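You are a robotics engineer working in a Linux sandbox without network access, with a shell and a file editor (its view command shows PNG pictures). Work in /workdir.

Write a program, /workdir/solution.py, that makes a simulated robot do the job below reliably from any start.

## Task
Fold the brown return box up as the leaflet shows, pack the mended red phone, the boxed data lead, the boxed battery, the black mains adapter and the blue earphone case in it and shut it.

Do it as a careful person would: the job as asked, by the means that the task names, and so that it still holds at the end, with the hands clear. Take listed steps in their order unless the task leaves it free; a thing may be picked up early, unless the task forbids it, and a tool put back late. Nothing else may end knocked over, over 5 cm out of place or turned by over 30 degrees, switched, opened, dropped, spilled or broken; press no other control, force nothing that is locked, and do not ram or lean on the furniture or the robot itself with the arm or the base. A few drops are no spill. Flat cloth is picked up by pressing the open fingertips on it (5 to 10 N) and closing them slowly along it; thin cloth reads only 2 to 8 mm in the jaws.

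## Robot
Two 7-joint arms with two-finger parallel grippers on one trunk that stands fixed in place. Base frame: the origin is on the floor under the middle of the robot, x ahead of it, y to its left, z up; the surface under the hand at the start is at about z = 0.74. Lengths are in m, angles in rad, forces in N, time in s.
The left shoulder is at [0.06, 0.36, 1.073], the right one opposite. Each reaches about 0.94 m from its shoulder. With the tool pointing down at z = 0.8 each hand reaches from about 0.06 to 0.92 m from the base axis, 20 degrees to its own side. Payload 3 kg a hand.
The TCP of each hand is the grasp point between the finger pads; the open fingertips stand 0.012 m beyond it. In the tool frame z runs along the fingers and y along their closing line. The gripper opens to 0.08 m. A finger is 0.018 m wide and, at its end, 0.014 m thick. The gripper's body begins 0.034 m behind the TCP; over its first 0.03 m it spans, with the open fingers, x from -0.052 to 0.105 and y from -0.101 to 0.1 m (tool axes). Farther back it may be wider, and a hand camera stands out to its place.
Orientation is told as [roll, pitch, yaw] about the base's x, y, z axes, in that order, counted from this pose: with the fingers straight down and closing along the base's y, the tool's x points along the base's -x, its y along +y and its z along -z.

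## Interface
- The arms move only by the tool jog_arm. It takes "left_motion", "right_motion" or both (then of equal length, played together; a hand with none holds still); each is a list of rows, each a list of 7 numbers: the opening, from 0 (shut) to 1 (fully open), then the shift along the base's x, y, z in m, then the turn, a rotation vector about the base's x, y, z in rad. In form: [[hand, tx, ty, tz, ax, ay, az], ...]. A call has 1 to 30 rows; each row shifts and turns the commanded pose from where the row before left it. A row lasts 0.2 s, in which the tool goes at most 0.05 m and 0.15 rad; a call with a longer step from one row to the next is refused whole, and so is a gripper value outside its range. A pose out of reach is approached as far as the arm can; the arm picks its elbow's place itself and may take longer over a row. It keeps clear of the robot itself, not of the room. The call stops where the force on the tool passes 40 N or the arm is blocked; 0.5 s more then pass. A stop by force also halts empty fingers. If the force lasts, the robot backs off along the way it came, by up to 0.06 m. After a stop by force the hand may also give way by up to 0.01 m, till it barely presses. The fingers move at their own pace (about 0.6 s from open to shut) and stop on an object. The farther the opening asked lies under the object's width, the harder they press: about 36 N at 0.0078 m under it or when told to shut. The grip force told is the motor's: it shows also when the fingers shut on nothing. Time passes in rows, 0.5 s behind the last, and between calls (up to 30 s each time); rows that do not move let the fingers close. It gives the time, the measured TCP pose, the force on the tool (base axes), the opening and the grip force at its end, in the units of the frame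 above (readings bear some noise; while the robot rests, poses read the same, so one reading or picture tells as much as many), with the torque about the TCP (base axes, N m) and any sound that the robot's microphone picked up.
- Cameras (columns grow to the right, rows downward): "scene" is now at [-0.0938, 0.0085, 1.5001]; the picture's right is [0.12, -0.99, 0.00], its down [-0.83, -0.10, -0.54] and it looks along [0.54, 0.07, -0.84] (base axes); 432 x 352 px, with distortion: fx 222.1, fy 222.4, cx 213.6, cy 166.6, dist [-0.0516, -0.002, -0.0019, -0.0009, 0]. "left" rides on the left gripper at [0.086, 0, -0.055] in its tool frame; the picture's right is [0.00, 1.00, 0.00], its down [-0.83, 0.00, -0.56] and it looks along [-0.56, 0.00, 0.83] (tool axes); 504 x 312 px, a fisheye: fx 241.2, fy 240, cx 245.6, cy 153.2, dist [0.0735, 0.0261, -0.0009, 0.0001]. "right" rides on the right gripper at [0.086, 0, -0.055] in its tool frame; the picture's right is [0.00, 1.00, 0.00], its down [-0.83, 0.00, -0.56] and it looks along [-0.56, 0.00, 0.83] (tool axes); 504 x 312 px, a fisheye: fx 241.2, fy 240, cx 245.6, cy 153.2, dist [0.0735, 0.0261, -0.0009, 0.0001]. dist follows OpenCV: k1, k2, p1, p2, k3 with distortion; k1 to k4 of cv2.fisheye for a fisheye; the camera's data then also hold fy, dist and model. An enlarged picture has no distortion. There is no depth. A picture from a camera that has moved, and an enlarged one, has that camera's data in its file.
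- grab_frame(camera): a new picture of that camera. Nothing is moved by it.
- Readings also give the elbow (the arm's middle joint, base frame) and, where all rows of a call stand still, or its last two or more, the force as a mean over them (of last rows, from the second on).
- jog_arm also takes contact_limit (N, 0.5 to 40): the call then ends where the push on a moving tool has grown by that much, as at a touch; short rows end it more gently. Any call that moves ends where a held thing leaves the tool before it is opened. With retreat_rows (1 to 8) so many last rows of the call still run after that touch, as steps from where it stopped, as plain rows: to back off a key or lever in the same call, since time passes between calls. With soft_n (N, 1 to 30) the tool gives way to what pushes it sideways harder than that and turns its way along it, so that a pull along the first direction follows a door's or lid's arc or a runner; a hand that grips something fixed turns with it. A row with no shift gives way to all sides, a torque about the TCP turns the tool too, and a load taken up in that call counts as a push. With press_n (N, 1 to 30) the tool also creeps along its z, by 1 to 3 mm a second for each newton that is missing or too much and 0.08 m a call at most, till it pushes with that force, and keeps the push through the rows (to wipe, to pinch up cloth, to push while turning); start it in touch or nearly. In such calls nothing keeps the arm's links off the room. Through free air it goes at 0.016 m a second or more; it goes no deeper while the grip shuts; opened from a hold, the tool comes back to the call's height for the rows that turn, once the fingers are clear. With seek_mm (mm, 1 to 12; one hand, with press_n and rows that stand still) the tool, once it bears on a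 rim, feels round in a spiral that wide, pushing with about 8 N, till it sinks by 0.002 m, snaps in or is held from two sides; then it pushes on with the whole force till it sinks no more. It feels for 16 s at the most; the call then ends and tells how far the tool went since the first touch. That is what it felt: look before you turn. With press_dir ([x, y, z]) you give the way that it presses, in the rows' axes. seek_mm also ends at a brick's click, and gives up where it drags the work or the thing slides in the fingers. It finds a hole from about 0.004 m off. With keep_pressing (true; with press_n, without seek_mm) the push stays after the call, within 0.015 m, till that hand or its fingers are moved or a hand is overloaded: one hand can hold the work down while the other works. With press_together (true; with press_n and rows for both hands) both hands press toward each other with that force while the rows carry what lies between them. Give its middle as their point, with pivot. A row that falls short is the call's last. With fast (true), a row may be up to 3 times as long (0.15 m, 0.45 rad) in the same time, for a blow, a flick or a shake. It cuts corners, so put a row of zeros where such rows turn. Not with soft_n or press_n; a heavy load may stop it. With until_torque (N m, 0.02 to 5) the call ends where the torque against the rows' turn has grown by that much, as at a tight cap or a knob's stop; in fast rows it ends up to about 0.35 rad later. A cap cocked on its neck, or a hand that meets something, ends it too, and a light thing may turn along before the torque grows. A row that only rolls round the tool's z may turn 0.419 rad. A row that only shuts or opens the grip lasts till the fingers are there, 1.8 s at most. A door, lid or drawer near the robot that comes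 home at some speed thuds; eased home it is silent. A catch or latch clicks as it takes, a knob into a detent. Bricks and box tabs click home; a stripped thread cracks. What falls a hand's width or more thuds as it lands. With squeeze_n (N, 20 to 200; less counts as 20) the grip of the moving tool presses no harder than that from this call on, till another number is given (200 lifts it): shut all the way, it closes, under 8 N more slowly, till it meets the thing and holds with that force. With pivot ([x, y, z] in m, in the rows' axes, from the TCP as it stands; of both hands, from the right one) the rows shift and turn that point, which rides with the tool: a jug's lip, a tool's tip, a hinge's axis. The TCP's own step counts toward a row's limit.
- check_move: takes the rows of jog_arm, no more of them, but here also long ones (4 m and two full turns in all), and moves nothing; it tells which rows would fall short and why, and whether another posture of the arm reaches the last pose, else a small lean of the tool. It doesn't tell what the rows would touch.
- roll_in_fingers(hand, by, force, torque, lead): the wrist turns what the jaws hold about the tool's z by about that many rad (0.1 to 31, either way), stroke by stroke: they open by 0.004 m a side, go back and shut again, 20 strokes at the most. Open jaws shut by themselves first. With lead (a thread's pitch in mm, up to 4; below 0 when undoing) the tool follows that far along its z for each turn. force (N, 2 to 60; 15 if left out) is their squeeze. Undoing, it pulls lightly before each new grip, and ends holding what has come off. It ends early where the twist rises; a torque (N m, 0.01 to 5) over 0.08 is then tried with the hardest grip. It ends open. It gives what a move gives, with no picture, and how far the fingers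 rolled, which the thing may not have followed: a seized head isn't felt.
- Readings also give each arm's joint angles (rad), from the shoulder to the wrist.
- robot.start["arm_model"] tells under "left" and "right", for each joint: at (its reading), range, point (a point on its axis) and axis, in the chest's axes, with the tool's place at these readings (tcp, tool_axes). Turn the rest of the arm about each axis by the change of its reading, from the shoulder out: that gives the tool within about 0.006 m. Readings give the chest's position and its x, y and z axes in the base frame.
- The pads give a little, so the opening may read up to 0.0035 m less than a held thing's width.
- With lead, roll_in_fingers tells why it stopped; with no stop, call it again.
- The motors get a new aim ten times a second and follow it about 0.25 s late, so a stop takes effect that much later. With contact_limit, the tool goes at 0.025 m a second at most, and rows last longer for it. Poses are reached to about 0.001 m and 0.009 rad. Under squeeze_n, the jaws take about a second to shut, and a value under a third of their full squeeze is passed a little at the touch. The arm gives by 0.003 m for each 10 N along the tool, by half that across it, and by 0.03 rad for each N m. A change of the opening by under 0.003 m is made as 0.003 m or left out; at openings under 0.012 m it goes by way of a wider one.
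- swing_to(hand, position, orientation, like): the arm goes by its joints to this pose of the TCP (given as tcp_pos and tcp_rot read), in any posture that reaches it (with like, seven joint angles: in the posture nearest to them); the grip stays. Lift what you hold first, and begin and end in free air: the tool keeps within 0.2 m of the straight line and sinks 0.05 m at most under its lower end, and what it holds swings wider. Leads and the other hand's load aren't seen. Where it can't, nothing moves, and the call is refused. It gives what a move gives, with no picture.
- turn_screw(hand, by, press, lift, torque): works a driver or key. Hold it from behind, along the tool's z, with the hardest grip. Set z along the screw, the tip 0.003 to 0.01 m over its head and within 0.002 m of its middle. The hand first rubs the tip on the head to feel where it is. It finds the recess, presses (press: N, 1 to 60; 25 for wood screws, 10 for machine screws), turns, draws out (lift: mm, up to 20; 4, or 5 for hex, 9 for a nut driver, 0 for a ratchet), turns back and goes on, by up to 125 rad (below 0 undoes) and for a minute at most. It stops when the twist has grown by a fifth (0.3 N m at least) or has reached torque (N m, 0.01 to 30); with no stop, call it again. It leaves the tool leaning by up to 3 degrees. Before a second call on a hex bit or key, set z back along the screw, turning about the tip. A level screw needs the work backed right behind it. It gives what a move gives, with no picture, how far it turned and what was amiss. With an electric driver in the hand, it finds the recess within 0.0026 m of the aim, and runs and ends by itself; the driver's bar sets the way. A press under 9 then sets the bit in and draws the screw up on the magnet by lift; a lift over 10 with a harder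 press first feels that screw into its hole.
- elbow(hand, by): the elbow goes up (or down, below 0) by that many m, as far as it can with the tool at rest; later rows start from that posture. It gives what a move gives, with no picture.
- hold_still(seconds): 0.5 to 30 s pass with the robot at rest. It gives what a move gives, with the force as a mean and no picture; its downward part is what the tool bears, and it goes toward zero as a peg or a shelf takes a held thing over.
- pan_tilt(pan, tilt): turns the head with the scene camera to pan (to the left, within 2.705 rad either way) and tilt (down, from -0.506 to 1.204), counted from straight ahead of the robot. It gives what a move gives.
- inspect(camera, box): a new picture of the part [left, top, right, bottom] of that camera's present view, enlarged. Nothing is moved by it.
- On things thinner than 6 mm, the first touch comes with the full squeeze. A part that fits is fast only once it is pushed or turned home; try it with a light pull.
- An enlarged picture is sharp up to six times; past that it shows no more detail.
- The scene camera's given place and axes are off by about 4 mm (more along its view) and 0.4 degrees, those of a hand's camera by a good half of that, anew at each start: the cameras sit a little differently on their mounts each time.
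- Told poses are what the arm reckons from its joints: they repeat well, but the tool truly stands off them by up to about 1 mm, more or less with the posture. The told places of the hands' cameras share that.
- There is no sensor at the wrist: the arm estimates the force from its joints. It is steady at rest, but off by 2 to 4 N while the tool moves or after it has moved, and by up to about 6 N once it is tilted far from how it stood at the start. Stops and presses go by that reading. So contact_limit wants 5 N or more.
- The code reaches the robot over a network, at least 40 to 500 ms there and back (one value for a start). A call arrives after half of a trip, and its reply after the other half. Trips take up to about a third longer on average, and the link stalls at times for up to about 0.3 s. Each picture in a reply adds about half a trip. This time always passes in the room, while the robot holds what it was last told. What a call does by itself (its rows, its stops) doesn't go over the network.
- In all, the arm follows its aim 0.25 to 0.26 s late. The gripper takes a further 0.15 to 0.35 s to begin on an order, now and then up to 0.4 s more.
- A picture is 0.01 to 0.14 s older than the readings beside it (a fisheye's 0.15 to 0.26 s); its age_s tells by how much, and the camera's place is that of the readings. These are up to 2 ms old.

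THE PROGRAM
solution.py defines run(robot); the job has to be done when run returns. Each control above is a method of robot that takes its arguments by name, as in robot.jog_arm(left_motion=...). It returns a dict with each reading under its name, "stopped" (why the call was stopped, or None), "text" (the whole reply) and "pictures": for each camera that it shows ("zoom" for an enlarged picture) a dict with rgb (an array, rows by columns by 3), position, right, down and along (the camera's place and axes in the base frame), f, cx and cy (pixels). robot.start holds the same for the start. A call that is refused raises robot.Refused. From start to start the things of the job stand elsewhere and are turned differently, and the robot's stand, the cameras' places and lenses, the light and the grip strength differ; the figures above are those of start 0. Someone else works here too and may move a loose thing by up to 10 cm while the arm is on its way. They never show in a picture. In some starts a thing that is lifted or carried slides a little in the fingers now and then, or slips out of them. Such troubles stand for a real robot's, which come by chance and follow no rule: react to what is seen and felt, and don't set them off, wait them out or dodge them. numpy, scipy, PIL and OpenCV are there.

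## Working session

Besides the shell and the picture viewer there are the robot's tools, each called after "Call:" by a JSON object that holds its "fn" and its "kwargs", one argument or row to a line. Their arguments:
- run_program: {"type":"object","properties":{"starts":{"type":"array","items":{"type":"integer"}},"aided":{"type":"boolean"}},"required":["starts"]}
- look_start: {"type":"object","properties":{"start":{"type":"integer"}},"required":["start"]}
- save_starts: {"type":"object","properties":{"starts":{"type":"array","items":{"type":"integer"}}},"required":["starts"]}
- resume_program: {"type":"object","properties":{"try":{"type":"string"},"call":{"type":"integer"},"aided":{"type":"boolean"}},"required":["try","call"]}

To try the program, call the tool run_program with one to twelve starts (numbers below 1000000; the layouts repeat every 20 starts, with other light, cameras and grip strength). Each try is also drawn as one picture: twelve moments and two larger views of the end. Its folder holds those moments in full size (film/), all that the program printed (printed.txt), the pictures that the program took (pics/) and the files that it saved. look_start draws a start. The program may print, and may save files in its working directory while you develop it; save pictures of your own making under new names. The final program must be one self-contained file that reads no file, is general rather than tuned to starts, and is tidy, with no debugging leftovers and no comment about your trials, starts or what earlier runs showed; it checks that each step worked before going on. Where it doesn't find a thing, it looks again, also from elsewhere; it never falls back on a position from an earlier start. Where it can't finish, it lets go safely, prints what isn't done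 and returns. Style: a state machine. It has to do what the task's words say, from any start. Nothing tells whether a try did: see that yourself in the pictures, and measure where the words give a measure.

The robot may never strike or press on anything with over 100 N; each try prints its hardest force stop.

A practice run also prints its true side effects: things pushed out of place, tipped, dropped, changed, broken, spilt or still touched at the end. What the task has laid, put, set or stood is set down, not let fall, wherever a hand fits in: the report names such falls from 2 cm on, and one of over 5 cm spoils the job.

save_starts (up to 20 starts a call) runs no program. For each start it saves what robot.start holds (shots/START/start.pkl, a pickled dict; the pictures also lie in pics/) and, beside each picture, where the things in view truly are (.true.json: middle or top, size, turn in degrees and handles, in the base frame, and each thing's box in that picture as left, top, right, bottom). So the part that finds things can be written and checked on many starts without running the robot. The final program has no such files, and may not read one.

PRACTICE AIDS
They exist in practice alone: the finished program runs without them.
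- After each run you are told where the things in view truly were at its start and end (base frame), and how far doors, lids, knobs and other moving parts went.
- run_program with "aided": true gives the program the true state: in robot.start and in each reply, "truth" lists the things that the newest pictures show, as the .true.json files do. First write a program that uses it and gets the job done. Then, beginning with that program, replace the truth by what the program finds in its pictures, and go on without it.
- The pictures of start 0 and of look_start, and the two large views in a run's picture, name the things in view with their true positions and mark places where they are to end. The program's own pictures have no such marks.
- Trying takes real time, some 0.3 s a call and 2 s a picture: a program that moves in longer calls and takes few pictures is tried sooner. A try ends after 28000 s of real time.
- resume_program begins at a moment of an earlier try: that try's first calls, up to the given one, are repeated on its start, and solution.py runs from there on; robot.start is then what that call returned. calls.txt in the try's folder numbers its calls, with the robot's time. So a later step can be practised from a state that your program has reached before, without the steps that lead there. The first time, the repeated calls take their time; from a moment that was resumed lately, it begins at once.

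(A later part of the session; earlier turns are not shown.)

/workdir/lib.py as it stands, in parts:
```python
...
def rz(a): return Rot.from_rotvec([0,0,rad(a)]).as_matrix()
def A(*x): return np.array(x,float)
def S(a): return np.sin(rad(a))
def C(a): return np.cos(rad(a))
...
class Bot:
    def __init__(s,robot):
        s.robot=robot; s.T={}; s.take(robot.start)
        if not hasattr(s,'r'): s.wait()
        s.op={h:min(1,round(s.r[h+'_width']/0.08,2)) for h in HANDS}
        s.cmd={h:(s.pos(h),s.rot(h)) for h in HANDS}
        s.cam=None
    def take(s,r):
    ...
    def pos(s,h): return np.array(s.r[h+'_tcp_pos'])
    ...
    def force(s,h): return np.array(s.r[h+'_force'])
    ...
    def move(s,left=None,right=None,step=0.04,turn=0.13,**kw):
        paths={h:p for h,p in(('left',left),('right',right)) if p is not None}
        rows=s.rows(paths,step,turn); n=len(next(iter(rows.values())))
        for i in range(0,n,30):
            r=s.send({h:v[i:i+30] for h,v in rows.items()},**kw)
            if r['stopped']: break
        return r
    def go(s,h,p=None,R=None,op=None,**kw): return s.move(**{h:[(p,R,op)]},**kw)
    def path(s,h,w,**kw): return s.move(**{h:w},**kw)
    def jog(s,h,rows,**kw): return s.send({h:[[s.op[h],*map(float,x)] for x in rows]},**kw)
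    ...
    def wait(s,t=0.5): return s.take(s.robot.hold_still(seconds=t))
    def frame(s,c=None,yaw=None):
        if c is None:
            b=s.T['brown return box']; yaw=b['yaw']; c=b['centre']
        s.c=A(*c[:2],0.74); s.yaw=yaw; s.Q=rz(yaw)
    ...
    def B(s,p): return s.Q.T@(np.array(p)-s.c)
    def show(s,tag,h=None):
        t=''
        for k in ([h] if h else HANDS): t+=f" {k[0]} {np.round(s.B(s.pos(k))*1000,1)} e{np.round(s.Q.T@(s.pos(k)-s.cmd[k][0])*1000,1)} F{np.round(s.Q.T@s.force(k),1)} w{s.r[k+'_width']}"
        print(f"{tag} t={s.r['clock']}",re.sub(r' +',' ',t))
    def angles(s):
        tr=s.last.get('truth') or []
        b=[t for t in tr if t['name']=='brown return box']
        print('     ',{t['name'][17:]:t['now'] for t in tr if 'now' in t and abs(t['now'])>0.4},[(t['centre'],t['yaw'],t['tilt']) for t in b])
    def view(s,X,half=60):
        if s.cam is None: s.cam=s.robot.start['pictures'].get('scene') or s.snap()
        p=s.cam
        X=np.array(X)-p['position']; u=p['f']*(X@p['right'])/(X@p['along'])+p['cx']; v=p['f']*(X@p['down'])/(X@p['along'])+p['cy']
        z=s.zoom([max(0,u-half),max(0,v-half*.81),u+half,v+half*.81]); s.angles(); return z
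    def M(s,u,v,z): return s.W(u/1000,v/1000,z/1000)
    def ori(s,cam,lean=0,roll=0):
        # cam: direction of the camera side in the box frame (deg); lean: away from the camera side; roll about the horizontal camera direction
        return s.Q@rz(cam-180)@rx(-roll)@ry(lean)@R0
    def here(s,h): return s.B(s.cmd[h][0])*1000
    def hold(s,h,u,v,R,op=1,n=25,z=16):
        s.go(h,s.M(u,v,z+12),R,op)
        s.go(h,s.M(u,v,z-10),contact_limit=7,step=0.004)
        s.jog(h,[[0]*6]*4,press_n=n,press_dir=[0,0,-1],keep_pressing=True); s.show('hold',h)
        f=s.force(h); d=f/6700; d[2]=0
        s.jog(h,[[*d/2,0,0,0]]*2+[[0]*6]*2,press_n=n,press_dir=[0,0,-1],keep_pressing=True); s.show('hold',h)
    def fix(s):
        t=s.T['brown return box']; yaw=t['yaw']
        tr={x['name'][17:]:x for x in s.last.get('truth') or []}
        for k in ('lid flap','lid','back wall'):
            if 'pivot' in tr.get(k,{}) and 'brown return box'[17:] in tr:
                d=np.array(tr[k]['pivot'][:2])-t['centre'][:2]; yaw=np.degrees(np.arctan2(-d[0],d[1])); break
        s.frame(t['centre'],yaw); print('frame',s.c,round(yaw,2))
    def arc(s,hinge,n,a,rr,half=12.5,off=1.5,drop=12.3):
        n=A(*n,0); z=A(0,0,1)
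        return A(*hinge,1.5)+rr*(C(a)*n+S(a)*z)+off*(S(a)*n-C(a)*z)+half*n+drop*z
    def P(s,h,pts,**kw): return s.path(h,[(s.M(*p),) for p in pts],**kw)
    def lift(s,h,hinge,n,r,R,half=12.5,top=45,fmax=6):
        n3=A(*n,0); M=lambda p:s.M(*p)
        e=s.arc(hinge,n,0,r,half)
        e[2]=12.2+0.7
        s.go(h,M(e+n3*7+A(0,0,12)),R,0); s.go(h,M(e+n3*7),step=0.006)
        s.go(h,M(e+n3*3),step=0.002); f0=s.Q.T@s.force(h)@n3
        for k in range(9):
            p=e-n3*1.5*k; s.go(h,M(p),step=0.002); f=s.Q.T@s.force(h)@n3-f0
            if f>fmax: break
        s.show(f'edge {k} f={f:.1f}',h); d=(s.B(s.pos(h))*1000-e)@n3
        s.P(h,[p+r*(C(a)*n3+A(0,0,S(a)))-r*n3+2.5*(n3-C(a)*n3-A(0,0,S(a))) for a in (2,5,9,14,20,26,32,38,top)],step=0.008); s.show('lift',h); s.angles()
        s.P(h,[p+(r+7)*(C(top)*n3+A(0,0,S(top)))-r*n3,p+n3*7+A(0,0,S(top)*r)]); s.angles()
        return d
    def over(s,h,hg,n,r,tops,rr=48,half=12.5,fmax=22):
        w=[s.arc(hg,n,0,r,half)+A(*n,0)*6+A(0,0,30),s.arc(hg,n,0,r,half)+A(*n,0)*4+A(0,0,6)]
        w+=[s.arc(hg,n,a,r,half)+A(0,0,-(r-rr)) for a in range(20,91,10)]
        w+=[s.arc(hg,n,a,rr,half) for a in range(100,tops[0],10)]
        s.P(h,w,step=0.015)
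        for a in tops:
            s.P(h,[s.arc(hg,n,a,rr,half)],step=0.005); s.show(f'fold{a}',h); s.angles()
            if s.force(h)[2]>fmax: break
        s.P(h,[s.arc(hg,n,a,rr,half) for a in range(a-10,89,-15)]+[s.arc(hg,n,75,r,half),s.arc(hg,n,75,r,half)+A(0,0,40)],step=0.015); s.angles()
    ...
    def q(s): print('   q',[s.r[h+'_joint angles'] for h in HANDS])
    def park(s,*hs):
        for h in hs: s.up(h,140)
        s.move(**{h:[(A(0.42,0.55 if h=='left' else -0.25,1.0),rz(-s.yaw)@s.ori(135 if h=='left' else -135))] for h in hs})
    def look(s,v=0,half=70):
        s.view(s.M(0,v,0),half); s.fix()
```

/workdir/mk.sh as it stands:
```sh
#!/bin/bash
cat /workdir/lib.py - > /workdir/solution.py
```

Call:
{"fn": "run_program", "kwargs": {
  "starts": [0],
  "aided": true
}}

```text
start 0: the program ran to its end; ended at 90 s after 55 calls; force stops 1, the hardest at 100 N; side effects: none; picture: runs/015_start0/film.png
truly, at the start (base frame, m): brown return box middle [0.434, 0.16, 0.741], turned 3.0 degrees; mended red phone middle [0.329, -0.192, 0.752], turned -90.0 degrees; brown return box inside top [0.434, 0.162, 0.743], turned 3.0 degrees; boxed data lead middle [0.404, -0.174, 0.752], turned -90.0 degrees; boxed battery middle [0.478, -0.212, 0.752], turned -90.0 degrees; black mains adapter middle [0.549, -0.168, 0.754], turned -90.0 degrees; blue earphone case middle [0.599, -0.23, 0.753], turned -90.0 degrees; box leaflet middle [0.789, 0.08, 0.873], turned -89.0 degrees; grey goods tray middle [0.461, -0.192, 0.744], turned -90.0 degrees; white charging lead middle [0.567, -0.31, 0.742]; brown return box right side middle [0.576, 0.167, 0.741], turned to 0.0 degrees (shut 90.0, open 0.0); black charging lead middle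 [0.567, -0.434, 0.742]; brown return box right front ear middle [0.581, 0.049, 0.741], turned to -0.0 degrees (shut 90.0, open 0.0); small flat plug middle [0.666, -0.284, 0.744], turned -90.0 degrees; wide plug middle [0.667, -0.336, 0.744], turned -90.0 degrees; brown return box right back ear middle [0.57, 0.284, 0.741], turned to 0.0 degrees (shut 90.0, open 0.0)
truly, at the end (base frame, m): brown return box middle [0.422, 0.158, 0.742], turned 3.0 degrees; mended red phone middle [0.329, -0.192, 0.752], turned -90.0 degrees; brown return box inside top [0.422, 0.16, 0.743], turned 3.0 degrees; boxed data lead middle [0.404, -0.174, 0.752], turned -90.0 degrees; boxed battery middle [0.478, -0.212, 0.752], turned -90.0 degrees; black mains adapter middle [0.549, -0.168, 0.754], turned -90.0 degrees; blue earphone case middle [0.599, -0.23, 0.753], turned -90.0 degrees; brown return box lid flap middle [0.404, 0.51, 0.741], turned to -0.0 degrees (shut 90.0, open 0.0); grey goods tray middle [0.461, -0.192, 0.744], turned -90.0 degrees; brown return box lid middle [0.41, 0.397, 0.741], turned to -0.0 degrees (shut 90.0, open 0.0); white charging lead middle [0.567, -0.31, 0.742]; brown return box right lid wing middle [0.54, 0.408, 0.742], turned to 0.0 degrees (shut 90.0, open 0.0); brown return box left lid wing middle [0.279, 0.394, 0.742], turned to 0.0 degrees (shut 90.0, open 0.0); brown return box inner wall middle [0.432, -0.031, 0.742], turned to -0.0 degrees (shut 90.0, open 0.0); black charging lead middle [0.567, -0.434, 0.742]; small flat plug middle [0.666, -0.284, 0.744], turned -90.0 degrees
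truly, parts that move: brown return box right side turns from 90 (shut) to 0 (open) degrees: 0 at the start, 0 to 0.5 on the way, 0.5 at the end; brown return box right front ear turns from 90 (shut) to 0 (open) degrees: -0 at the start, -0 to -0 on the way, 0 at the end; brown return box right back ear turns from 90 (shut) to 0 (open) degrees: 0 at the start, 0 to 0 on the way, 0 at the end; brown return box back wall turns from 90 (shut) to 0 (open) degrees: -0 at the start, -0 to -0 on the way, -0 at the end; brown return box left front ear turns from 90 (shut) to 0 (open) degrees: -0 at the start, -0 to -0 on the way, -0 at the end; brown return box left side turns from 90 (shut) to 0 (open) degrees: 0 at the start, 0 to 2.5 on the way, 2.5 at the end; brown return box right lid wing turns from 90 (shut) to 0 (open) degrees: 0 at the start, 0 to 0 on the way, 0 at the end; brown return box lid turns from 90 (shut) to 0 (open) degrees: 0 at the start, 0 to 0 on the way, -0 at the end
hold t=8.6  l [79.8 68.9 15.1] e[0. 0. 0.] F[-7.3 3.1 24.2] w0.0
hold t=10.0  l [79.8 68.9 15.1] e[0. 0. 0.] F[-5.6 1.3 25.6] w0.0
      {} [([0.434, 0.16, 0.741], 3.0, 0)]
edge 2 f=6.0 t=16.4  r [-185.1 -71. 12.4] e[-2.6 -1. -0.5] F[-7.1 -1. -1. ] w0.0
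lift t=18.8  r [-165.3 -70.8 54.2] e[-0.1 -0.8 -0.4] F[-1.3 -0.4 -1.7] w0.0
      {'left side': 2.5} [([0.436, 0.159, 0.741], 3.0, 0)]
      {'left side': 2.5} [([0.436, 0.159, 0.741], 3.0, 0)]
d -0.3519252304187148
fold160 t=25.0  r [-78.7 -71.7 30.9] e[ 0.4 -1.7 -0.7] F[-0.9 -0.3 -1. ] w0.0
      {'left side': 2.5} [([0.436, 0.159, 0.741], 3.0, 0)]
fold170 t=26.1  r [-76.8 -71.2 23.2] e[-0.2 -1.2 -0.4] F[-2. -0.4 -1.1] w0.0
      {'left side': 2.5} [([0.436, 0.159, 0.741], 3.0, 0)]
      {'left side': 2.5} [([0.436, 0.159, 0.741], 3.0, 0)]
grip t=39.2  r [-113. -0.7 49.2] e[ 0. -0.7 -0.8] F[-0.7 -0.8 -0.4] w0.0
      {'left side': 2.5} [([0.436, 0.159, 0.741], 3.0, 0)]
slid t=41.1  r [-138.2 45.5 49.2] e[ 0.2 -1.1 -0.8] F[-1.6 -1. -0.9] w0.0
      {} [([0.436, 0.159, 0.741], 3.0, 0)]
frame [0.436 0.159 0.74 ] 3.17
hold t=57.4  r [-49.7 -80.6 15.1] e[0. 0. 0.] F[-8.7 -8.9 25.7] w0.0
hold t=58.9  r [-49.7 -80.6 15.1] e[0. 0. 0.] F[-6.1 -5.8 24.4] w0.0
   q [[0.12, 0.55, 0.084, 2.112, -0.087, 0.487, -1.244], [0.806, 0.592, 0.098, 2.185, -0.161, 0.368, -2.155]]
  TEXT ['stopped in row 1 (left hand): the force on the tool passed its limit at 100 N (the readings are from after the stop); the commanded pose is now the me']
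edge 8 f=1.9 t=70.2  l [172.5 73.7 13.7] e[-1. -1.3 0.8] F[ 1.7 0.2 -1.2] w0.0
lift t=72.7  l [155.3 73.8 55.4] e[-0.9 -1.2 0.8] F[-0.2 -0.4 1.4] w0.0
      {'right side': 0.5, 'left side': 2.5} [([0.422, 0.158, 0.742], 3.0, 0)]
      {'right side': 0.5, 'left side': 2.5} [([0.422, 0.158, 0.742], 3.0, 0)]
d -12.961962226689707
   q [[0.101, 0.515, 0.099, 2.149, -0.091, 0.49, -1.244], [0.803, 0.59, 0.101, 2.183, -0.162, 0.374, -2.155]]
fold160 t=79.0  l [65.8 73.6 32.1] e[-0.7 -1.4 0.5] F[ 0.3 -0. 1.7] w0.0
      {'right side': 0.5, 'left side': 2.5} [([0.422, 0.158, 0.742], 3.0, 0)]
fold170 t=80.1  l [63.3 73.3 24.3] e[-0.8 -1.7 0.7] F[-0.5 -0.5 1.3] w0.0
      {'right side': 0.5, 'left side': 2.5} [([0.422, 0.158, 0.742], 3.0, 0)]
      {'right side': 0.5, 'left side': 2.5} [([0.422, 0.158, 0.742], 3.0, 0)]
   q [[0.077, 0.281, 0.152, 2.349, -0.072, 0.524, -1.229], [0.803, 0.59, 0.101, 2.183, -0.162, 0.374, -2.155]]
      {} [([0.422, 0.158, 0.742], 3.0, 0)]
frame [0.422 0.158 0.74 ] 2.99
```

```bash
cd /workdir && python3 - <<'E'
s=open('lib.py').read()
a=s.index("    def lift(s"); b=s.index("    def over(s")
s=s[:a]+'''    def now(s,k): return s.T[k]['now']
    def lift(s,h,hinge,n,r,R,half=12.5,top=45,N=7,mid=20):
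        n3=A(*n,0); M=lambda p:s.M(*p); Z=A(0,0,1)
        e=s.arc(hinge,n,0,r,half); e[2]=12.2+0.8
        s.go(h,M(e+n3*6+Z*14),R,0,step=0.02); s.go(h,M(e+n3*6),step=0.005)
        pd=list(map(float,-s.Q@n3))
        s.jog(h,[[0]*6]*8,press_n=N,press_dir=pd); s.show('edge',h); p=s.here(h); d=(p-e)@n3
        pts=[r*(C(a)*n3+Z*S(a)) for a in np.r_[0,0,np.arange(2,mid+.1,2)]]
        s.jog(h,[[*(s.Q@(b-a)/1000),0,0,0] for a,b in zip(pts,pts[1:])],press_n=N,press_dir=pd); s.show('mid',h); s.angles()
        p=s.here(h)-pts[-1]-n3*1.5
        s.P(h,[p+r*(C(a)*n3+Z*S(a)) for a in np.arange(mid+5,top+.1,5)],step=0.008); s.show('lift',h); s.angles()
        s.P(h,[p+(r+7)*(C(top)*n3+Z*S(top)),p+n3*(r+8)+Z*S(top)*r]); s.angles()
        return d
'''+s[b:]
open('lib.py','w').write(s)
E
./mk.sh <<'E'
def run(robot):
    b=Bot(robot); b.frame((0.434,0.16),2.7); M=b.M
    RL=b.ori(180,25); RR=b.ori(-90)
    b.move(left=[(M(40,150,200),RL,0),(M(10,75,50),)],right=[(M(-100,-200,200),RR,0),(M(-190,-20,80),)])
    b.hold('left',10,75,RL,0,z=18)
    b.view(M(0,50,0),90)
    n=(-1,0)
    d=b.lift('right',(-111.5,-20),n,61.5,RR); print('d',d)
    if b.now('left side')<10: return
    b.over('right',(-111.5-d,-70),n,61.5,(160,170))
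    b.park('left')
    b.path('right',[(M(-113,0,100),RR,0.5),(M(-113,0,50),)]); b.go('right',op=0,squeeze_n=20); b.wait(1); b.show('grip','right'); b.angles()
    b.go('right',A(0.405-0.1115,0.20,0.79),rz(-2.7)@RR,step=0.01,turn=0.03); b.show('slid','right')
    b.go('right',op=0.5); b.park('right'); b.look(100,90)
    if b.c[0]>0.412: return
    RL=b.ori(90); RR=b.ori(0)
    b.move(left=[(M(150,150,150),RL,0),(M(190,20,60),)],right=[(M(-50,-150,150),RR,0),(M(-50,-75,90),)])
    b.hold('right',-50,-75,RR,0); b.q()
    n=(1,0)
    d=b.lift('left',(111.5,20),n,61.5,RL); print('d',d); b.q()
    if b.now('right side')<10: return
    b.over('left',(111.5+d,75),n,61.5,(160,170)); b.q()
    b.park('left','right'); b.look(100,90)
E
```

```text
(no output)
```

Call:
{"fn": "run_program", "kwargs": {
  "starts": [0],
  "aided": true
}}

```text
start 0: the program ran to its end; ended at 89 s after 45 calls; force stops 0; side effects: none; picture: runs/016_start0/film.png
truly, at the start (base frame, m): brown return box middle [0.434, 0.16, 0.741], turned 3.0 degrees; mended red phone middle [0.329, -0.192, 0.752], turned -90.0 degrees; brown return box inside top [0.434, 0.162, 0.743], turned 3.0 degrees; boxed data lead middle [0.404, -0.174, 0.752], turned -90.0 degrees; boxed battery middle [0.478, -0.212, 0.752], turned -90.0 degrees; black mains adapter middle [0.549, -0.168, 0.754], turned -90.0 degrees; blue earphone case middle [0.599, -0.23, 0.753], turned -90.0 degrees; box leaflet middle [0.789, 0.08, 0.873], turned -89.0 degrees; grey goods tray middle [0.461, -0.192, 0.744], turned -90.0 degrees; white charging lead middle [0.567, -0.31, 0.742]; brown return box right side middle [0.576, 0.167, 0.741], turned to 0.0 degrees (shut 90.0, open 0.0); black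 charging lead middle [0.567, -0.434, 0.742]; brown return box right front ear middle [0.581, 0.049, 0.741], turned to -0.0 degrees (shut 90.0, open 0.0); small flat plug middle [0.666, -0.284, 0.744], turned -90.0 degrees; wide plug middle [0.667, -0.336, 0.744], turned -90.0 degrees; brown return box right back ear middle [0.57, 0.284, 0.741], turned to 0.0 degrees (shut 90.0, open 0.0)
truly, at the end (base frame, m): brown return box middle [0.408, 0.2, 0.742], turned 0.0 degrees; mended red phone middle [0.329, -0.192, 0.752], turned -90.0 degrees; brown return box inside top [0.408, 0.202, 0.743], turned 0.0 degrees; boxed data lead middle [0.404, -0.174, 0.752], turned -90.0 degrees; boxed battery middle [0.478, -0.212, 0.752], turned -90.0 degrees; black mains adapter middle [0.549, -0.168, 0.754], turned -90.0 degrees; blue earphone case middle [0.599, -0.23, 0.753], turned -90.0 degrees; brown return box lid flap middle [0.408, 0.552, 0.741], turned to -0.0 degrees (shut 90.0, open 0.0); grey goods tray middle [0.461, -0.192, 0.744], turned -90.0 degrees; brown return box lid middle [0.408, 0.44, 0.741], turned to 0.0 degrees (shut 90.0, open 0.0); white charging lead middle [0.567, -0.31, 0.742]; brown return box right lid wing middle [0.539, 0.443, 0.742], turned to 0.0 degrees (shut 90.0, open 0.0); brown return box left lid wing middle [0.277, 0.444, 0.742], turned to 0.0 degrees (shut 90.0, open 0.0); brown return box back wall middle [0.408, 0.323, 0.742], turned to -0.0 degrees (shut 90.0, open 0.0); black charging lead middle [0.567, -0.434, 0.742]; brown return box right back ear middle [0.538, 0.314, 0.769], turned to -29.4 degrees (shut 90.0, open 0.0)
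truly, parts that move: brown return box right side turns from 90 (shut) to 0 (open) degrees: 0 at the start, 0 to 152 on the way, 80.7 at the end; brown return box right front ear turns from 90 (shut) to 0 (open) degrees: -0 at the start, -43.7 to -0 on the way, -29.4 at the end; brown return box right back ear turns from 90 (shut) to 0 (open) degrees: 0 at the start, -43.6 to 0.1 on the way, -29.4 at the end; brown return box back wall turns from 90 (shut) to 0 (open) degrees: -0 at the start, -0 to -0 on the way, -0 at the end; brown return box left side turns from 90 (shut) to 0 (open) degrees: 0 at the start, 0 to 160.3 on the way, 83.2 at the end; brown return box left front ear turns from 90 (shut) to 0 (open) degrees: -0 at the start, -74 to -0 on the way, -34.9 at the end; brown return box left back ear turns from 90 (shut) to 0 (open) degrees: 0 at the start, -74 to 0 on the way, -34.9 at the end; brown return box lid turns from 90 (shut) to 0 (open) degrees: 0 at the start, 0 to 0 on the way, 0 at the end
   {'left front ear': -33.1, 'left side': 149.2, 'left back ear': -33.1} [([0.436, 0.16, 0.741], 3.0, 0)]
fold170 t=27.5  r [-75.4 -70.3 30.9] e[ 1.3 -0.3 7.3] F[-7.7 -3.8 13.1] w0.0
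      {'left front ear': -74.0, 'left side': 160.3, 'left back ear': -74.0} [([0.436, 0.16, 0.741], 3.0, 0)]
      {'left front ear': -34.9, 'left side': 83.2, 'left back ear': -34.9} [([0.436, 0.16, 0.741], 3.0, 0)]
grip t=41.1  r [-110.3 -0.3 52. ] e[ 2.7 -0.3 2. ] F[-0.9 -0.4 -0.6] w0.003
      {'left side': 89.7, 'left back ear': -34.9, 'left front ear': -34.9} [([0.436, 0.16, 0.742], 3.0, 0)]
slid t=42.9  r [-135.7 47. 51.9] e[2.7 0.5 1.9] F[-1.3 -1.4 -1.3] w0.003
      {'left back ear': -34.9} [([0.408, 0.2, 0.742], 0.0, 0)]
frame [0.408 0.2   0.74 ] -0.35
hold t=59.7  r [-47.5 -74.3 14.9] e[0. 0. 0.] F[ -6.8 -10.3 25.9] w0.0
hold t=61.1  r [-47.5 -74.3 14.9] e[0. 0. 0.] F[-4.7 -7.3 24.5] w0.0
   q [[0.316, 0.51, -0.052, 2.183, 0.047, 0.445, -1.347], [0.867, 0.635, 0.133, 2.1, -0.19, 0.408, -1.988]]
edge t=66.0  l [190.1 18.9 12.2] e[0. 0. 0.] F[ 7.8 0.2 13.6] w0.0
mid t=68.8  l [182.1 19.8 25.2] e[0. 0. 0.] F[ 5.3 -0.2 -2.7] w0.0
      {'right side': 12.5, 'left front ear': -34.9, 'left side': 83.2} [([0.408, 0.2, 0.742], 0.0, 0)]
lift t=70.5  l [169.2 20.3 51.8] e[2.9 0.5 4.1] F[11.4 3.4 4.3] w0.0
      {'right side': 40.7, 'left front ear': -34.9, 'left side': 83.2} [([0.408, 0.2, 0.741], 0.0, 0)]
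      {'right side': 15.3, 'left front ear': -34.9, 'left side': 83.2} [([0.408, 0.2, 0.741], 0.0, 0)]
d 4.587477667634403
   q [[0.298, 0.522, -0.037, 2.176, 0.031, 0.442, -1.339], [0.866, 0.635, 0.134, 2.1, -0.19, 0.407, -1.991]]
fold160 t=77.4  l [84.5 74.2 40.5] e[ 0.5 -0.8 8.9] F[ 1.2 2.3 18.9] w0.0
      {'right back ear': -20.7, 'right side': 144.9, 'left front ear': -34.9, 'left side': 83.2, 'right front ear': -20.8} [([0.408, 0.2, 0.741], 0.0, 0)]
fold170 t=78.5  l [81.1 74.1 35. ] e[-0.4 -0.9 11.4] F[-4.2 2.6 25.9] w0.0
      {'right back ear': -43.6, 'right side': 152.0, 'left front ear': -34.9, 'left side': 83.2, 'right front ear': -43.7} [([0.408, 0.2, 0.741], 0.0, 0)]
      {'right back ear': -29.4, 'left front ear': -34.9, 'left side': 83.2, 'right side': 80.7, 'right front ear': -29.4} [([0.408, 0.201, 0.741], 0.0, 0)]
   q [[0.136, 0.251, 0.035, 2.402, -0.028, 0.487, -1.382], [0.866, 0.635, 0.134, 2.1, -0.192, 0.407, -1.99]]
  SHORT right [-0.0009 -0.0016 -0.012 ]
      {'right back ear': -29.4} [([0.408, 0.2, 0.742], 0.0, 0)]
frame [0.408 0.2   0.74 ] -0.0
```

```bash
cd /workdir && cat >> lib.py <<'E'
    def rowto(s,h,p,R,p0=None,Q=None):
        if p0 is None: p0,Q=s.cmd[h]
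        return [0.0,*map(float,p-p0),*map(float,Rot.from_matrix(R@Q.T).as_rotvec())]
    def ear(s,h,su,sv,R,pin=0.11):
        M=lambda i,o,z: s.M(su*(111.5-i),sv*(88.5+o),z); z=44
        s.path(h,[(M(-55,25,110),R,0),(M(-55,25,z),)],step=0.02)
        s.go(h,M(0,25,z),step=0.01); s.show('in',h); s.angles()
        s.go(h,op=0.8); s.show('open',h); s.angles()
        s.go(h,M(0,0,z),step=0.008); s.angles()
        s.go(h,M(0,-24,z),step=0.008); s.show('along',h); s.angles()
        s.go(h,M(3,-24,z),op=0.3,squeeze_n=20); s.wait(0.6); s.show('pinch',h); s.angles()
        s.go(h,op=pin); s.wait(0.6); s.show('pinch',h); s.angles()
        s.go(h,op=0.8); s.go(h,M(0,22,z),step=0.01); s.go(h,M(0,22,110)); s.angles()
E
./mk.sh <<'E'
def run(robot):
    b=Bot(robot); b.look(100,90); M=b.M
    for y in (0.36,0.28):
      for R in (b.ori(90),b.ori(90,0,15),b.ori(90,0,-15)):
        rows=[b.rowto('left',A(0.42,y,0.785),R)]+[[0,-0.01,0,0,0,0,0]]*29
        t=robot.check_move(left_motion=rows)['text']; m=re.search(r'row (\d+)',t); print(y,R[:,2].round(2),0.43-0.01*int(m.group(1)) if m else None,t[t.find('('):][:90])
    RL=b.ori(90); RR=b.ori(-90)
    b.move(left=[(M(60,200,200),RL,0),(M(60,200,60),)],right=[(M(0,-120,200),RR,0)])
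    b.hold('left',60,200,RL,0)
    b.view(M(0,0,0),70)
    b.ear('right',1,-1,RR)
    b.ear('right',-1,-1,RR,0)
    b.park('left','right'); b.look(0,50)
E
```

```text
(no output)
```

Call:
{"fn": "resume_program", "kwargs": {
  "try": "runs/016_start0",
  "call": 44,
  "aided": true
}}

```text
start 0: the program crashed; ended at 89 s after 0 calls; force stops 0; side effects: none; picture: runs/017_start0/film.png
truly, at the start (base frame, m): brown return box middle [0.434, 0.16, 0.741], turned 3.0 degrees; mended red phone middle [0.329, -0.192, 0.752], turned -90.0 degrees; brown return box inside top [0.434, 0.162, 0.743], turned 3.0 degrees; boxed data lead middle [0.404, -0.174, 0.752], turned -90.0 degrees; boxed battery middle [0.478, -0.212, 0.752], turned -90.0 degrees; black mains adapter middle [0.549, -0.168, 0.754], turned -90.0 degrees; blue earphone case middle [0.599, -0.23, 0.753], turned -90.0 degrees; box leaflet middle [0.789, 0.08, 0.873], turned -89.0 degrees; grey goods tray middle [0.461, -0.192, 0.744], turned -90.0 degrees; white charging lead middle [0.567, -0.31, 0.742]; brown return box right side middle [0.576, 0.167, 0.741], turned to 0.0 degrees (shut 90.0, open 0.0); black charging lead middle [0.567, -0.434, 0.742]; brown return box right front ear middle [0.581, 0.049, 0.741], turned to -0.0 degrees (shut 90.0, open 0.0); small flat plug middle [0.666, -0.284, 0.744], turned -90.0 degrees; wide plug middle [0.667, -0.336, 0.744], turned -90.0 degrees; brown return box right back ear middle [0.57, 0.284, 0.741], turned to 0.0 degrees (shut 90.0, open 0.0)
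truly, at the end (base frame, m): brown return box middle [0.408, 0.2, 0.742], turned 0.0 degrees; mended red phone middle [0.329, -0.192, 0.752], turned -90.0 degrees; brown return box inside top [0.408, 0.202, 0.743], turned 0.0 degrees; boxed data lead middle [0.404, -0.174, 0.752], turned -90.0 degrees; boxed battery middle [0.478, -0.212, 0.752], turned -90.0 degrees; black mains adapter middle [0.549, -0.168, 0.754], turned -90.0 degrees; blue earphone case middle [0.599, -0.23, 0.753], turned -90.0 degrees; brown return box lid flap middle [0.408, 0.552, 0.741], turned to -0.0 degrees (shut 90.0, open 0.0); grey goods tray middle [0.461, -0.192, 0.744], turned -90.0 degrees; brown return box lid middle [0.408, 0.44, 0.741], turned to 0.0 degrees (shut 90.0, open 0.0); white charging lead middle [0.567, -0.31, 0.742]; brown return box right lid wing middle [0.539, 0.443, 0.742], turned to 0.0 degrees (shut 90.0, open 0.0); brown return box left lid wing middle [0.277, 0.444, 0.742], turned to 0.0 degrees (shut 90.0, open 0.0); brown return box back wall middle [0.408, 0.323, 0.742], turned to -0.0 degrees (shut 90.0, open 0.0); black charging lead middle [0.567, -0.434, 0.742]; brown return box right back ear middle [0.538, 0.314, 0.769], turned to -29.4 degrees (shut 90.0, open 0.0)
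truly, parts that move: brown return box right side turns from 90 (shut) to 0 (open) degrees: 0 at the start, 0 to 152 on the way, 80.7 at the end; brown return box right front ear turns from 90 (shut) to 0 (open) degrees: -0 at the start, -43.7 to -0 on the way, -29.4 at the end; brown return box right back ear turns from 90 (shut) to 0 (open) degrees: 0 at the start, -43.6 to 0.1 on the way, -29.4 at the end; brown return box back wall turns from 90 (shut) to 0 (open) degrees: -0 at the start, -0 to -0 on the way, -0 at the end; brown return box left side turns from 90 (shut) to 0 (open) degrees: 0 at the start, 0 to 160.3 on the way, 83.2 at the end; brown return box left front ear turns from 90 (shut) to 0 (open) degrees: -0 at the start, -74 to -0 on the way, -34.9 at the end; brown return box left back ear turns from 90 (shut) to 0 (open) degrees: 0 at the start, -74 to 0 on the way, -34.9 at the end; brown return box lid turns from 90 (shut) to 0 (open) degrees: 0 at the start, 0 to 0 on the way, 0 at the end
Traceback (most recent call last):
  File "solution.py", line 155, in run
    b=Bot(robot); b.look(100,90); M=b.M
                  ~~~~~~^^^^^^^^
  File "solution.py", line 140, in look
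    s.view(s.M(0,v,0),half); s.fix()
           ~~~^^^^^^^
  File "solution.py", line 89, in M
    def M(s,u,v,z): return s.W(u/1000,v/1000,z/1000)
                           ~~~^^^^^^^^^^^^^^^^^^^^^^
  File "solution.py", line 74, in W
    def W(s,u,v,z): return s.c+s.Q@A(u,v,z)
                           ^^^
AttributeError: 'Bot' object has no attribute 'c'
```

```bash
cd /workdir && sed -i 's/        s.cam=None$/        s.cam=None; s.frame((0.45,0.2),0)/' lib.py solution.py && grep -n "s.cam=None" solution.py
```

```text
19:        s.cam=None; s.frame((0.45,0.2),0)
```

Call:
{"fn": "resume_program", "kwargs": {
  "try": "runs/016_start0",
  "call": 44,
  "aided": true
}}

```text
start 0: the program ran to its end; ended at 147 s after 42 calls; force stops 2, the hardest at 54 N; side effects: none; picture: runs/018_start0/film.png
truly, at the start (base frame, m): brown return box middle [0.434, 0.16, 0.741], turned 3.0 degrees; mended red phone middle [0.329, -0.192, 0.752], turned -90.0 degrees; brown return box inside top [0.434, 0.162, 0.743], turned 3.0 degrees; boxed data lead middle [0.404, -0.174, 0.752], turned -90.0 degrees; boxed battery middle [0.478, -0.212, 0.752], turned -90.0 degrees; black mains adapter middle [0.549, -0.168, 0.754], turned -90.0 degrees; blue earphone case middle [0.599, -0.23, 0.753], turned -90.0 degrees; box leaflet middle [0.789, 0.08, 0.873], turned -89.0 degrees; grey goods tray middle [0.461, -0.192, 0.744], turned -90.0 degrees; white charging lead middle [0.567, -0.31, 0.742]; brown return box right side middle [0.576, 0.167, 0.741], turned to 0.0 degrees (shut 90.0, open 0.0); black charging lead middle [0.567, -0.434, 0.742]; brown return box right front ear middle [0.581, 0.049, 0.741], turned to -0.0 degrees (shut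 90.0, open 0.0); small flat plug middle [0.666, -0.284, 0.744], turned -90.0 degrees; wide plug middle [0.667, -0.336, 0.744], turned -90.0 degrees; brown return box right back ear middle [0.57, 0.284, 0.741], turned to 0.0 degrees (shut 90.0, open 0.0)
truly, at the end (base frame, m): brown return box middle [0.411, 0.211, 0.742], turned 1.0 degrees; mended red phone middle [0.329, -0.192, 0.752], turned -90.0 degrees; brown return box inside top [0.411, 0.213, 0.743], turned 1.0 degrees; boxed data lead middle [0.404, -0.174, 0.752], turned -90.0 degrees; boxed battery middle [0.478, -0.212, 0.752], turned -90.0 degrees; black mains adapter middle [0.549, -0.168, 0.754], turned -90.0 degrees; blue earphone case middle [0.599, -0.23, 0.753], turned -90.0 degrees; brown return box lid flap middle [0.407, 0.563, 0.741], turned to -0.0 degrees (shut 90.0, open 0.0); grey goods tray middle [0.461, -0.192, 0.744], turned -90.0 degrees; brown return box lid middle [0.408, 0.45, 0.741], turned to 0.0 degrees (shut 90.0, open 0.0); brown return box right lid wing middle [0.539, 0.456, 0.742], turned to 0.2 degrees (shut 90.0, open 0.0); white charging lead middle [0.567, -0.31, 0.742]; brown return box left lid wing middle [0.277, 0.452, 0.742], turned to 0.1 degrees (shut 90.0, open 0.0); brown return box back wall middle [0.409, 0.333, 0.742], turned to -0.0 degrees (shut 90.0, open 0.0); brown return box right back ear middle [0.54, 0.326, 0.769], turned to -29.9 degrees (shut 90.0, open 0.0); black charging lead middle [0.567, -0.434, 0.742]
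truly, parts that move: brown return box right side turns from 90 (shut) to 0 (open) degrees: 0 at the start, 0 to 137.5 on the way, 80.9 at the end; brown return box right front ear turns from 90 (shut) to 0 (open) degrees: -0 at the start, -29.4 to 6.9 on the way, -6.3 at the end; brown return box right back ear turns from 90 (shut) to 0 (open) degrees: 0 at the start, -30.1 to 0 on the way, -29.9 at the end; brown return box lid flap turns from 90 (shut) to 0 (open) degrees: -0 at the start, -0 to -0 on the way, -0 at the end; brown return box lid turns from 90 (shut) to 0 (open) degrees: 0 at the start, 0 to 0.9 on the way, 0 at the end; brown return box right lid wing turns from 90 (shut) to 0 (open) degrees: 0 at the start, 0 to 0.2 on the way, 0.2 at the end; brown return box left lid wing turns from 90 (shut) to 0 (open) degrees: 0 at the start, 0 to 0.1 on the way, 0.1 at the end; brown return box back wall turns from 90 (shut) to 0 (open) degrees: -0 at the start, -1.1 to 0.8 on the way, -0 at the end
] F[1.3 0. 0.8] w0.0235
      {'right front ear': -7.0, 'right side': 115.1, 'right back ear': -29.1, 'wall top': 1.3} [([0.395, 0.206, 0.742], -4.0, 0)]
pinch t=114.5  r [107.5 -64.3 44.6] e[-1. 0.2 0.6] F[-0.6 -0.5 -1.5] w0.008
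      {'right front ear': -7.0, 'right side': 104.0, 'right back ear': -29.1, 'wall top': 1.3} [([0.395, 0.206, 0.742], -4.0, 0)]
      {'right front ear': -6.3, 'right back ear': -29.1, 'right side': 80.9, 'wall top': 1.1} [([0.395, 0.206, 0.742], -4.0, 0)]
  TEXT ['stopped in row 18 (right hand): the force on the tool passed its limit at 49 N (the readings are from after the stop); the commanded pose is now the m']
  TEXT ['stopped in row 4 (right hand): the force on the tool passed its limit at 54 N (the readings are from after the stop); the commanded pose is now the me']
in t=125.5  r [-153.6 -106.4 72. ] e[0. 0. 0.] F[ 0.5 0.9 -0.4] w0.0
      {'left front ear': -25.7, 'lid': 0.9, 'back wall': -1.1, 'right back ear': -29.1, 'left side': 87.1, 'front wall': 0.7, 'wall top': 1.1, 'inner wall': 1.0} [([0.396, 0.207, 0.742], -4.0, 0)]
open t=127.0  r [-153.5 -106.4 70.4] e[ 0.1 0. -1.6] F[-1.9 0.1 -2.2] w0.0643
      {'left front ear': -26.2, 'back wall': -0.6, 'right back ear': -29.1, 'left side': 83.3, 'front wall': 0.7, 'wall top': 1.1, 'inner wall': 1.0} [([0.396, 0.207, 0.742], -4.0, 0)]
      {'left front ear': -16.9, 'back wall': -0.5, 'left side': 84.2, 'front wall': 0.7, 'right back ear': -29.1, 'wall top': 1.1, 'inner wall': 1.0} [([0.397, 0.207, 0.742], -4.0, 0)]
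along t=130.5  r [-112.1 -64.4 42.9] e[-0.6 0.1 -1.1] F[-1. 0.2 -1.4] w0.0643
      {'left front ear': -26.2, 'left side': 83.3, 'back wall': -0.5, 'right back ear': -29.1, 'front wall': 0.7, 'wall top': 1.1, 'inner wall': 1.0} [([0.397, 0.207, 0.742], -4.0, 0)]
pinch t=133.1  r [-108.7 -64.3 43.2] e[-0.2 0.2 -0.8] F[-1.1 0.7 -0.2] w0.0238
      {'left front ear': -26.4, 'left side': 99.5, 'right back ear': -29.1, 'front wall': 0.5, 'wall top': 1.1, 'inner wall': 1.0} [([0.4, 0.206, 0.742], -3.0, 0)]
pinch t=136.9  r [-108.6 -64.7 44.2] e[-0.1 -0.2 0.2] F[-4.5 -1.7 1.3] w0.003
      {'left front ear': -26.5, 'left side': 89.5, 'right back ear': -30.1, 'wall top': 1.1, 'inner wall': 1.0} [([0.411, 0.211, 0.742], 1.0, 0)]
      {'left front ear': -26.5, 'right back ear': -29.9, 'left side': 83.3, 'wall top': 1.1, 'inner wall': 1.0} [([0.411, 0.211, 0.742], 1.0, 0)]
      {'right back ear': -29.9} [([0.411, 0.211, 0.742], 1.0, 0)]
frame [0.411 0.211 0.74 ] 0.71
```

```bash
cd /workdir && head -24 runs/018_start0/printed.txt
```

```text
      {'right back ear': -29.4} [([0.408, 0.2, 0.742], 0.0, 0)]
frame [0.408 0.2   0.74 ] -0.0
0.36 [ 0.  0. -1.] 0.25 (row 18: the arm would meet the robot's body; short by 0.01 m and 0.0 rad; no clear postur
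0.36 [-0.26 -0.   -0.97] 0.24 (row 19: joint 4 at its end (1 is at the shoulder); short by 0.009 m and 0.0 rad; no clear
0.36 [ 0.26  0.   -0.97] 0.29 (row 14: the arm would meet the robot's body; short by 0.008 m and 0.0 rad; no clear postu
0.28 [ 0.  0. -1.] 0.22999999999999998 (row 20: the arm would meet the robot's body; short by 0.008 m and 0.0 rad; no clear postu
0.28 [-0.26 -0.   -0.97] 0.22999999999999998 (row 20: joint 4 at its end (1 is at the shoulder); short by 0.007 m and 0.0 rad; no clear
0.28 [ 0.26  0.   -0.97] 0.24 (row 19: the arm would meet the robot's body; short by 0.011 m and 0.0 rad; no clear postu
hold t=97.5  l [ 59.7 198.7 14.8] e[0. 0. 0.] F[-6.7 1.4 25.6] w0.0
hold t=98.9  l [ 59.7 198.7 14.8] e[0. 0. 0.] F[-3.8 -0.8 24.7] w0.0
      {'right back ear': -29.4, 'right side': 80.7} [([0.408, 0.2, 0.742], 0.0, 0)]
in t=104.5  r [ 111.1 -112.8 44.2] e[-0.4 0.7 0.2] F[ 2.3 0.6 -1.2] w0.0
      {'right front ear': 6.9, 'right back ear': -29.4, 'right side': 112.8, 'front wall': -1.6} [([0.408, 0.2, 0.743], 0.0, 1)]
open t=105.9  r [ 112.3 -113.4 44.7] e[0.8 0.1 0.7] F[ 4.3 -1. -0.9] w0.0635
      {'right front ear': 4.5, 'right back ear': -29.3, 'back wall': 0.8, 'right side': 131.9, 'front wall': -3.0, 'wall top': 0.8, 'inner wall': 0.5} [([0.395, 0.206, 0.743], -4.0, 1)]
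      {'right front ear': -5.2, 'right back ear': -29.2, 'right side': 135.2, 'wall top': 1.3} [([0.395, 0.206, 0.742], -4.0, 0)]
along t=108.8  r [110.7 -63.9 44.6] e[-0.8 0.6 0.6] F[ 0.1 -2. 0.4] w0.064
      {'right front ear': -6.7, 'right side': 136.5, 'right back ear': -29.2, 'wall top': 1.3} [([0.395, 0.206, 0.742], -4.0, 0)]
pinch t=111.5  r [107.7 -63.9 44.4] e[-0.8 0.6 0.4] F[1.3 0. 0.8] w0.0235
      {'right front ear': -7.0, 'right side': 115.1, 'right back ear': -29.1, 'wall top': 1.3} [([0.395, 0.206, 0.742], -4.0, 0)]
pinch t=114.5  r [107.5 -64.3 44.6] e[-1. 0.2 0.6] F[-0.6 -0.5 -1.5] w0.008
      {'right front ear': -7.0, 'right side': 104.0, 'right back ear': -29.1, 'wall top': 1.3} [([0.395, 0.206, 0.742], -4.0, 0)]
      {'right front ear': -6.3, 'right back ear': -29.1, 'right side': 80.9, 'wall top': 1.1} [([0.395, 0.206, 0.742], -4.0, 0)]
  TEXT ['stopped in row 18 (right hand): the force on the tool passed its limit at 49 N (the readings are from after the stop); the commanded pose is now the m']
```

View /workdir/runs/018_start0/film.png

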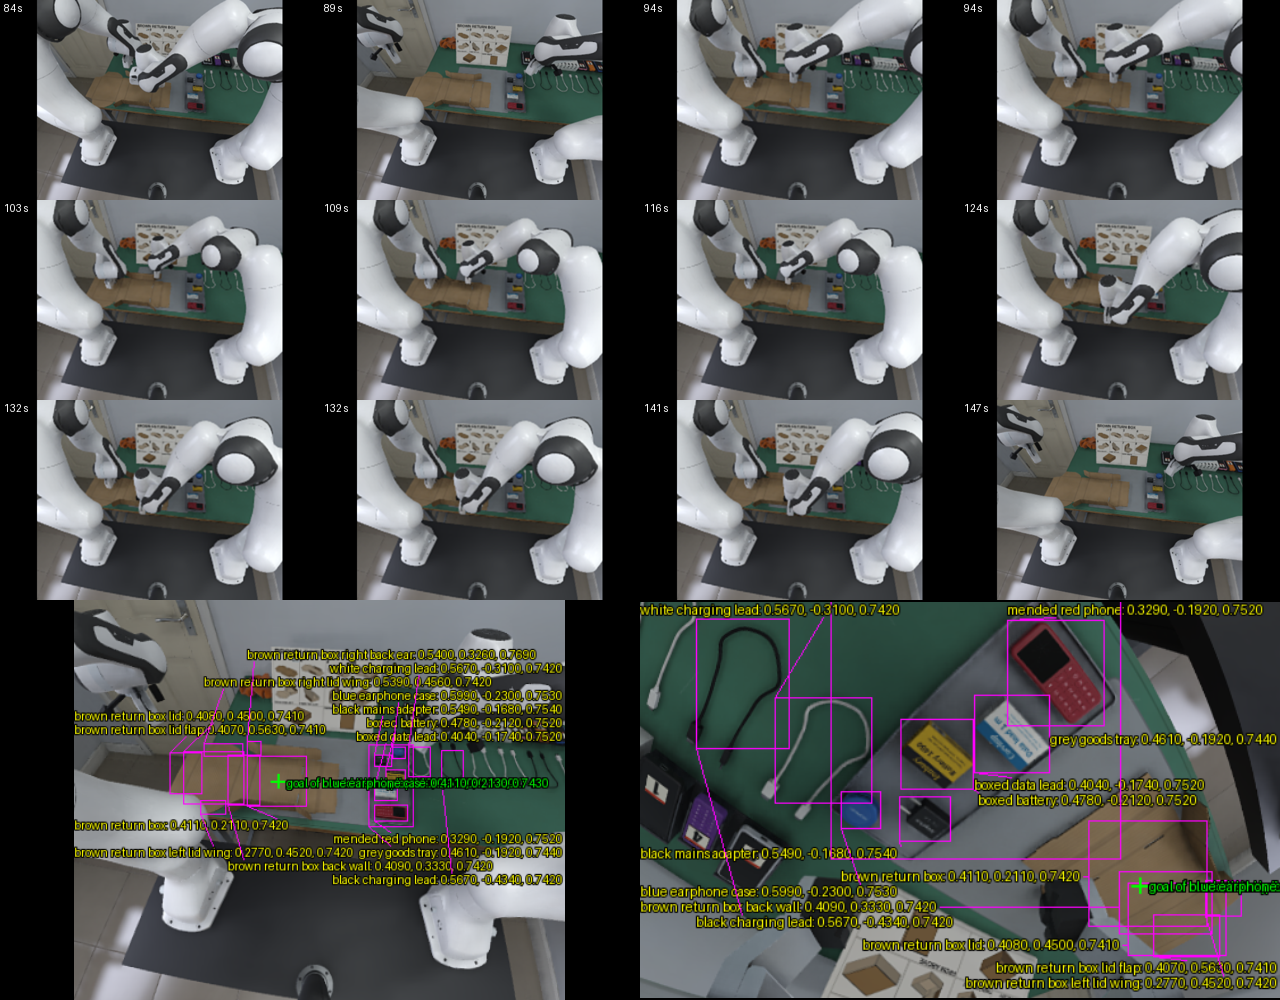

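```bash
cd /workdir && python3 - <<'E'
s=open('lib.py').read()
a=s.index("    def hold(s"); b=s.index("    def fix(s")
s=s[:a]+'''    def hold(s,h,u,v,R,op=0,n=25,z=15.2):
        s.go(h,s.M(u,v,z+8),R,op,step=0.015); f0=s.force(h)
        s.go(h,s.M(u,v,z-4),step=0.003)
        for k in range(2):
            f=s.force(h)-f0; s.go(h,s.cmd[h][0]+A(f[0]/5000,f[1]/5000,(f[2]-n)/3600),step=0.003)
        s.show('hold',h)
'''+s[b:]
a=s.index("    def lift(s"); b=s.index("    def over(s")
s=s[:a]+'''    def lift(s,h,hinge,n,r,R,half=12.5,top=45,N=7):
        n3=A(*n,0); M=lambda p:s.M(*p); Z=A(0,0,1)
        e=s.arc(hinge,n,0,r,half); e[2]=12.2+0.8
        s.go(h,M(e+n3*6+Z*14),R,0,step=0.02); s.go(h,M(e+n3*6),step=0.005); s.go(h,M(e+n3*3),step=0.002)
        f0=s.force(h); push=lambda: (s.force(h)-f0)@s.Q@n3
        for k in range(9):
            p=e-n3*1.5*k; s.go(h,M(p),step=0.002)
            if push()>N-1: break
        s.show(f'edge {k} f={push():.1f}',h); d=(s.B(s.pos(h))*1000-e)@n3
        p=p-r*n3; rr=r; log=[]
        for aa in ((2,4),(7,10),(14,18),(23,28),(34,40,top)):
            rr-=np.clip((N+1-push())/5,-0.5,1.5)
            s.P(h,[p+rr*(C(a)*n3+Z*S(a)) for a in aa],step=0.008); log.append(round(push(),1))
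        print('  push',log,rr-r); s.angles()
        s.P(h,[p+(r+7)*(C(top)*n3+Z*S(top)),p+n3*(r+8)+Z*S(top)*r]); s.angles()
        return d
'''+s[b:]
a=s.index("    def ear(s")
s=s[:a]+'''    def ear(s,h,su,sv,R,pin=0.11):
        M=lambda i,o,z: s.M(su*(111.5-i),sv*(88.5+o),z); z=35
        s.path(h,[(M(-46,42,110),R,0),(M(-46,42,z),)],step=0.02)
        s.path(h,[(M(-20,48,z),),(M(0,49,z),)],step=0.008); s.show('0',h); s.angles()
        s.path(h,[(M(49*S(a),49*C(a),z),) for a in (10,20,30)],step=0.008); s.show('30',h); s.angles()
        s.path(h,[(M(49*S(a),49*C(a),z),) for a in (40,50,60)],step=0.008); s.show('60',h); s.angles()
        s.go(h,M(9,24,z+3),op=0.8,step=0.01); s.angles()
        s.path(h,[(M(47*S(a)-38,47*C(a),z+6),) for a in (75,90,105,122)],step=0.008); s.show('along',h); s.angles()
        s.go(h,M(3,-25,z+8),op=0.3,squeeze_n=20); s.angles()
        s.go(h,op=pin); s.wait(0.6); s.show('pinch',h); s.angles()
        s.go(h,op=0.8); s.path(h,[(M(6,0,z+12),),(M(6,22,z+14),),(M(6,22,110),)],step=0.015); s.angles()
    def angles(s):
        tr=s.last.get('truth') or []
        b=[t for t in tr if t['name']=='brown return box']
        old=getattr(s,'old',{}); now={''.join(w[0] for w in t['name'][17:].split()):t['now'] for t in tr if 'now' in t}
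        print('     ',' '.join(f'{k}={v}' for k,v in now.items() if abs(v-old.get(k,0))>0.7),*[(*t['centre'][:2],t['yaw'],t['tilt']) for t in b if t['centre']!=old.get('c')])
        s.old={**old,**{k:v for k,v in now.items() if abs(v-old.get(k,0))>0.7},'c':b[0]['centre'] if b else None}
'''
open('lib.py','w').write(s)
E
./mk.sh <<'E'
def run(robot):
    b=Bot(robot); b.frame((0.434,0.16),2.7); M=b.M
    RL=b.ori(180,25); RR=b.ori(-90)
    b.move(left=[(M(40,150,200),RL,0),(M(10,75,50),)],right=[(M(-100,-200,200),RR,0),(M(-190,-20,80),)])
    b.hold('left',10,75,RL,0,z=17.2)
    b.view(M(0,50,0),90)
    n=(-1,0)
    d=b.lift('right',(-111.5,-20),n,61.5,RR); print('d',d)
    if b.now('left side')<10: return
    b.over('right',(-111.5-d,-70),n,61.5,(156,))
    b.park('left')
    b.path('right',[(M(-113,0,100),RR,0.5),(M(-113,0,50),)]); b.go('right',op=0,squeeze_n=20); b.wait(1); b.show('grip','right'); b.angles()
    b.go('right',A(0.415-0.1115,0.19,0.79),rz(-2.7)@RR,step=0.01,turn=0.03); b.show('slid','right')
    b.go('right',op=0.5); b.park('right'); b.look(100,90)
    if b.c[0]>0.42: return
    RL=b.ori(90); RR=b.ori(0)
    b.move(left=[(M(150,150,150),RL,0),(M(190,20,60),)],right=[(M(-50,-150,150),RR,0),(M(-50,-75,90),)])
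    b.hold('right',-50,-75,RR,0)
    n=(1,0)
    d=b.lift('left',(111.5,20),n,61.5,RL); print('d',d)
    if b.now('right side')<10: return
    b.over('left',(111.5+d,75),n,61.5,(156,))
    b.park('left','right'); b.look(100,90)
    RL=b.ori(180,15); RR=b.ori(-90)
    b.move(left=[(M(-10,120,150),RL,0),(M(-10,120,90),)],right=[(M(0,-150,150),RR,0)])
    b.hold('left',-10,120,RL,0,z=16.5)
    b.view(M(0,0,0),70)
    b.ear('right',1,-1,RR)
    b.ear('right',-1,-1,RR,0.05)
    b.park('left','right'); b.look(0,50)
E
```

```text
(no output)
```

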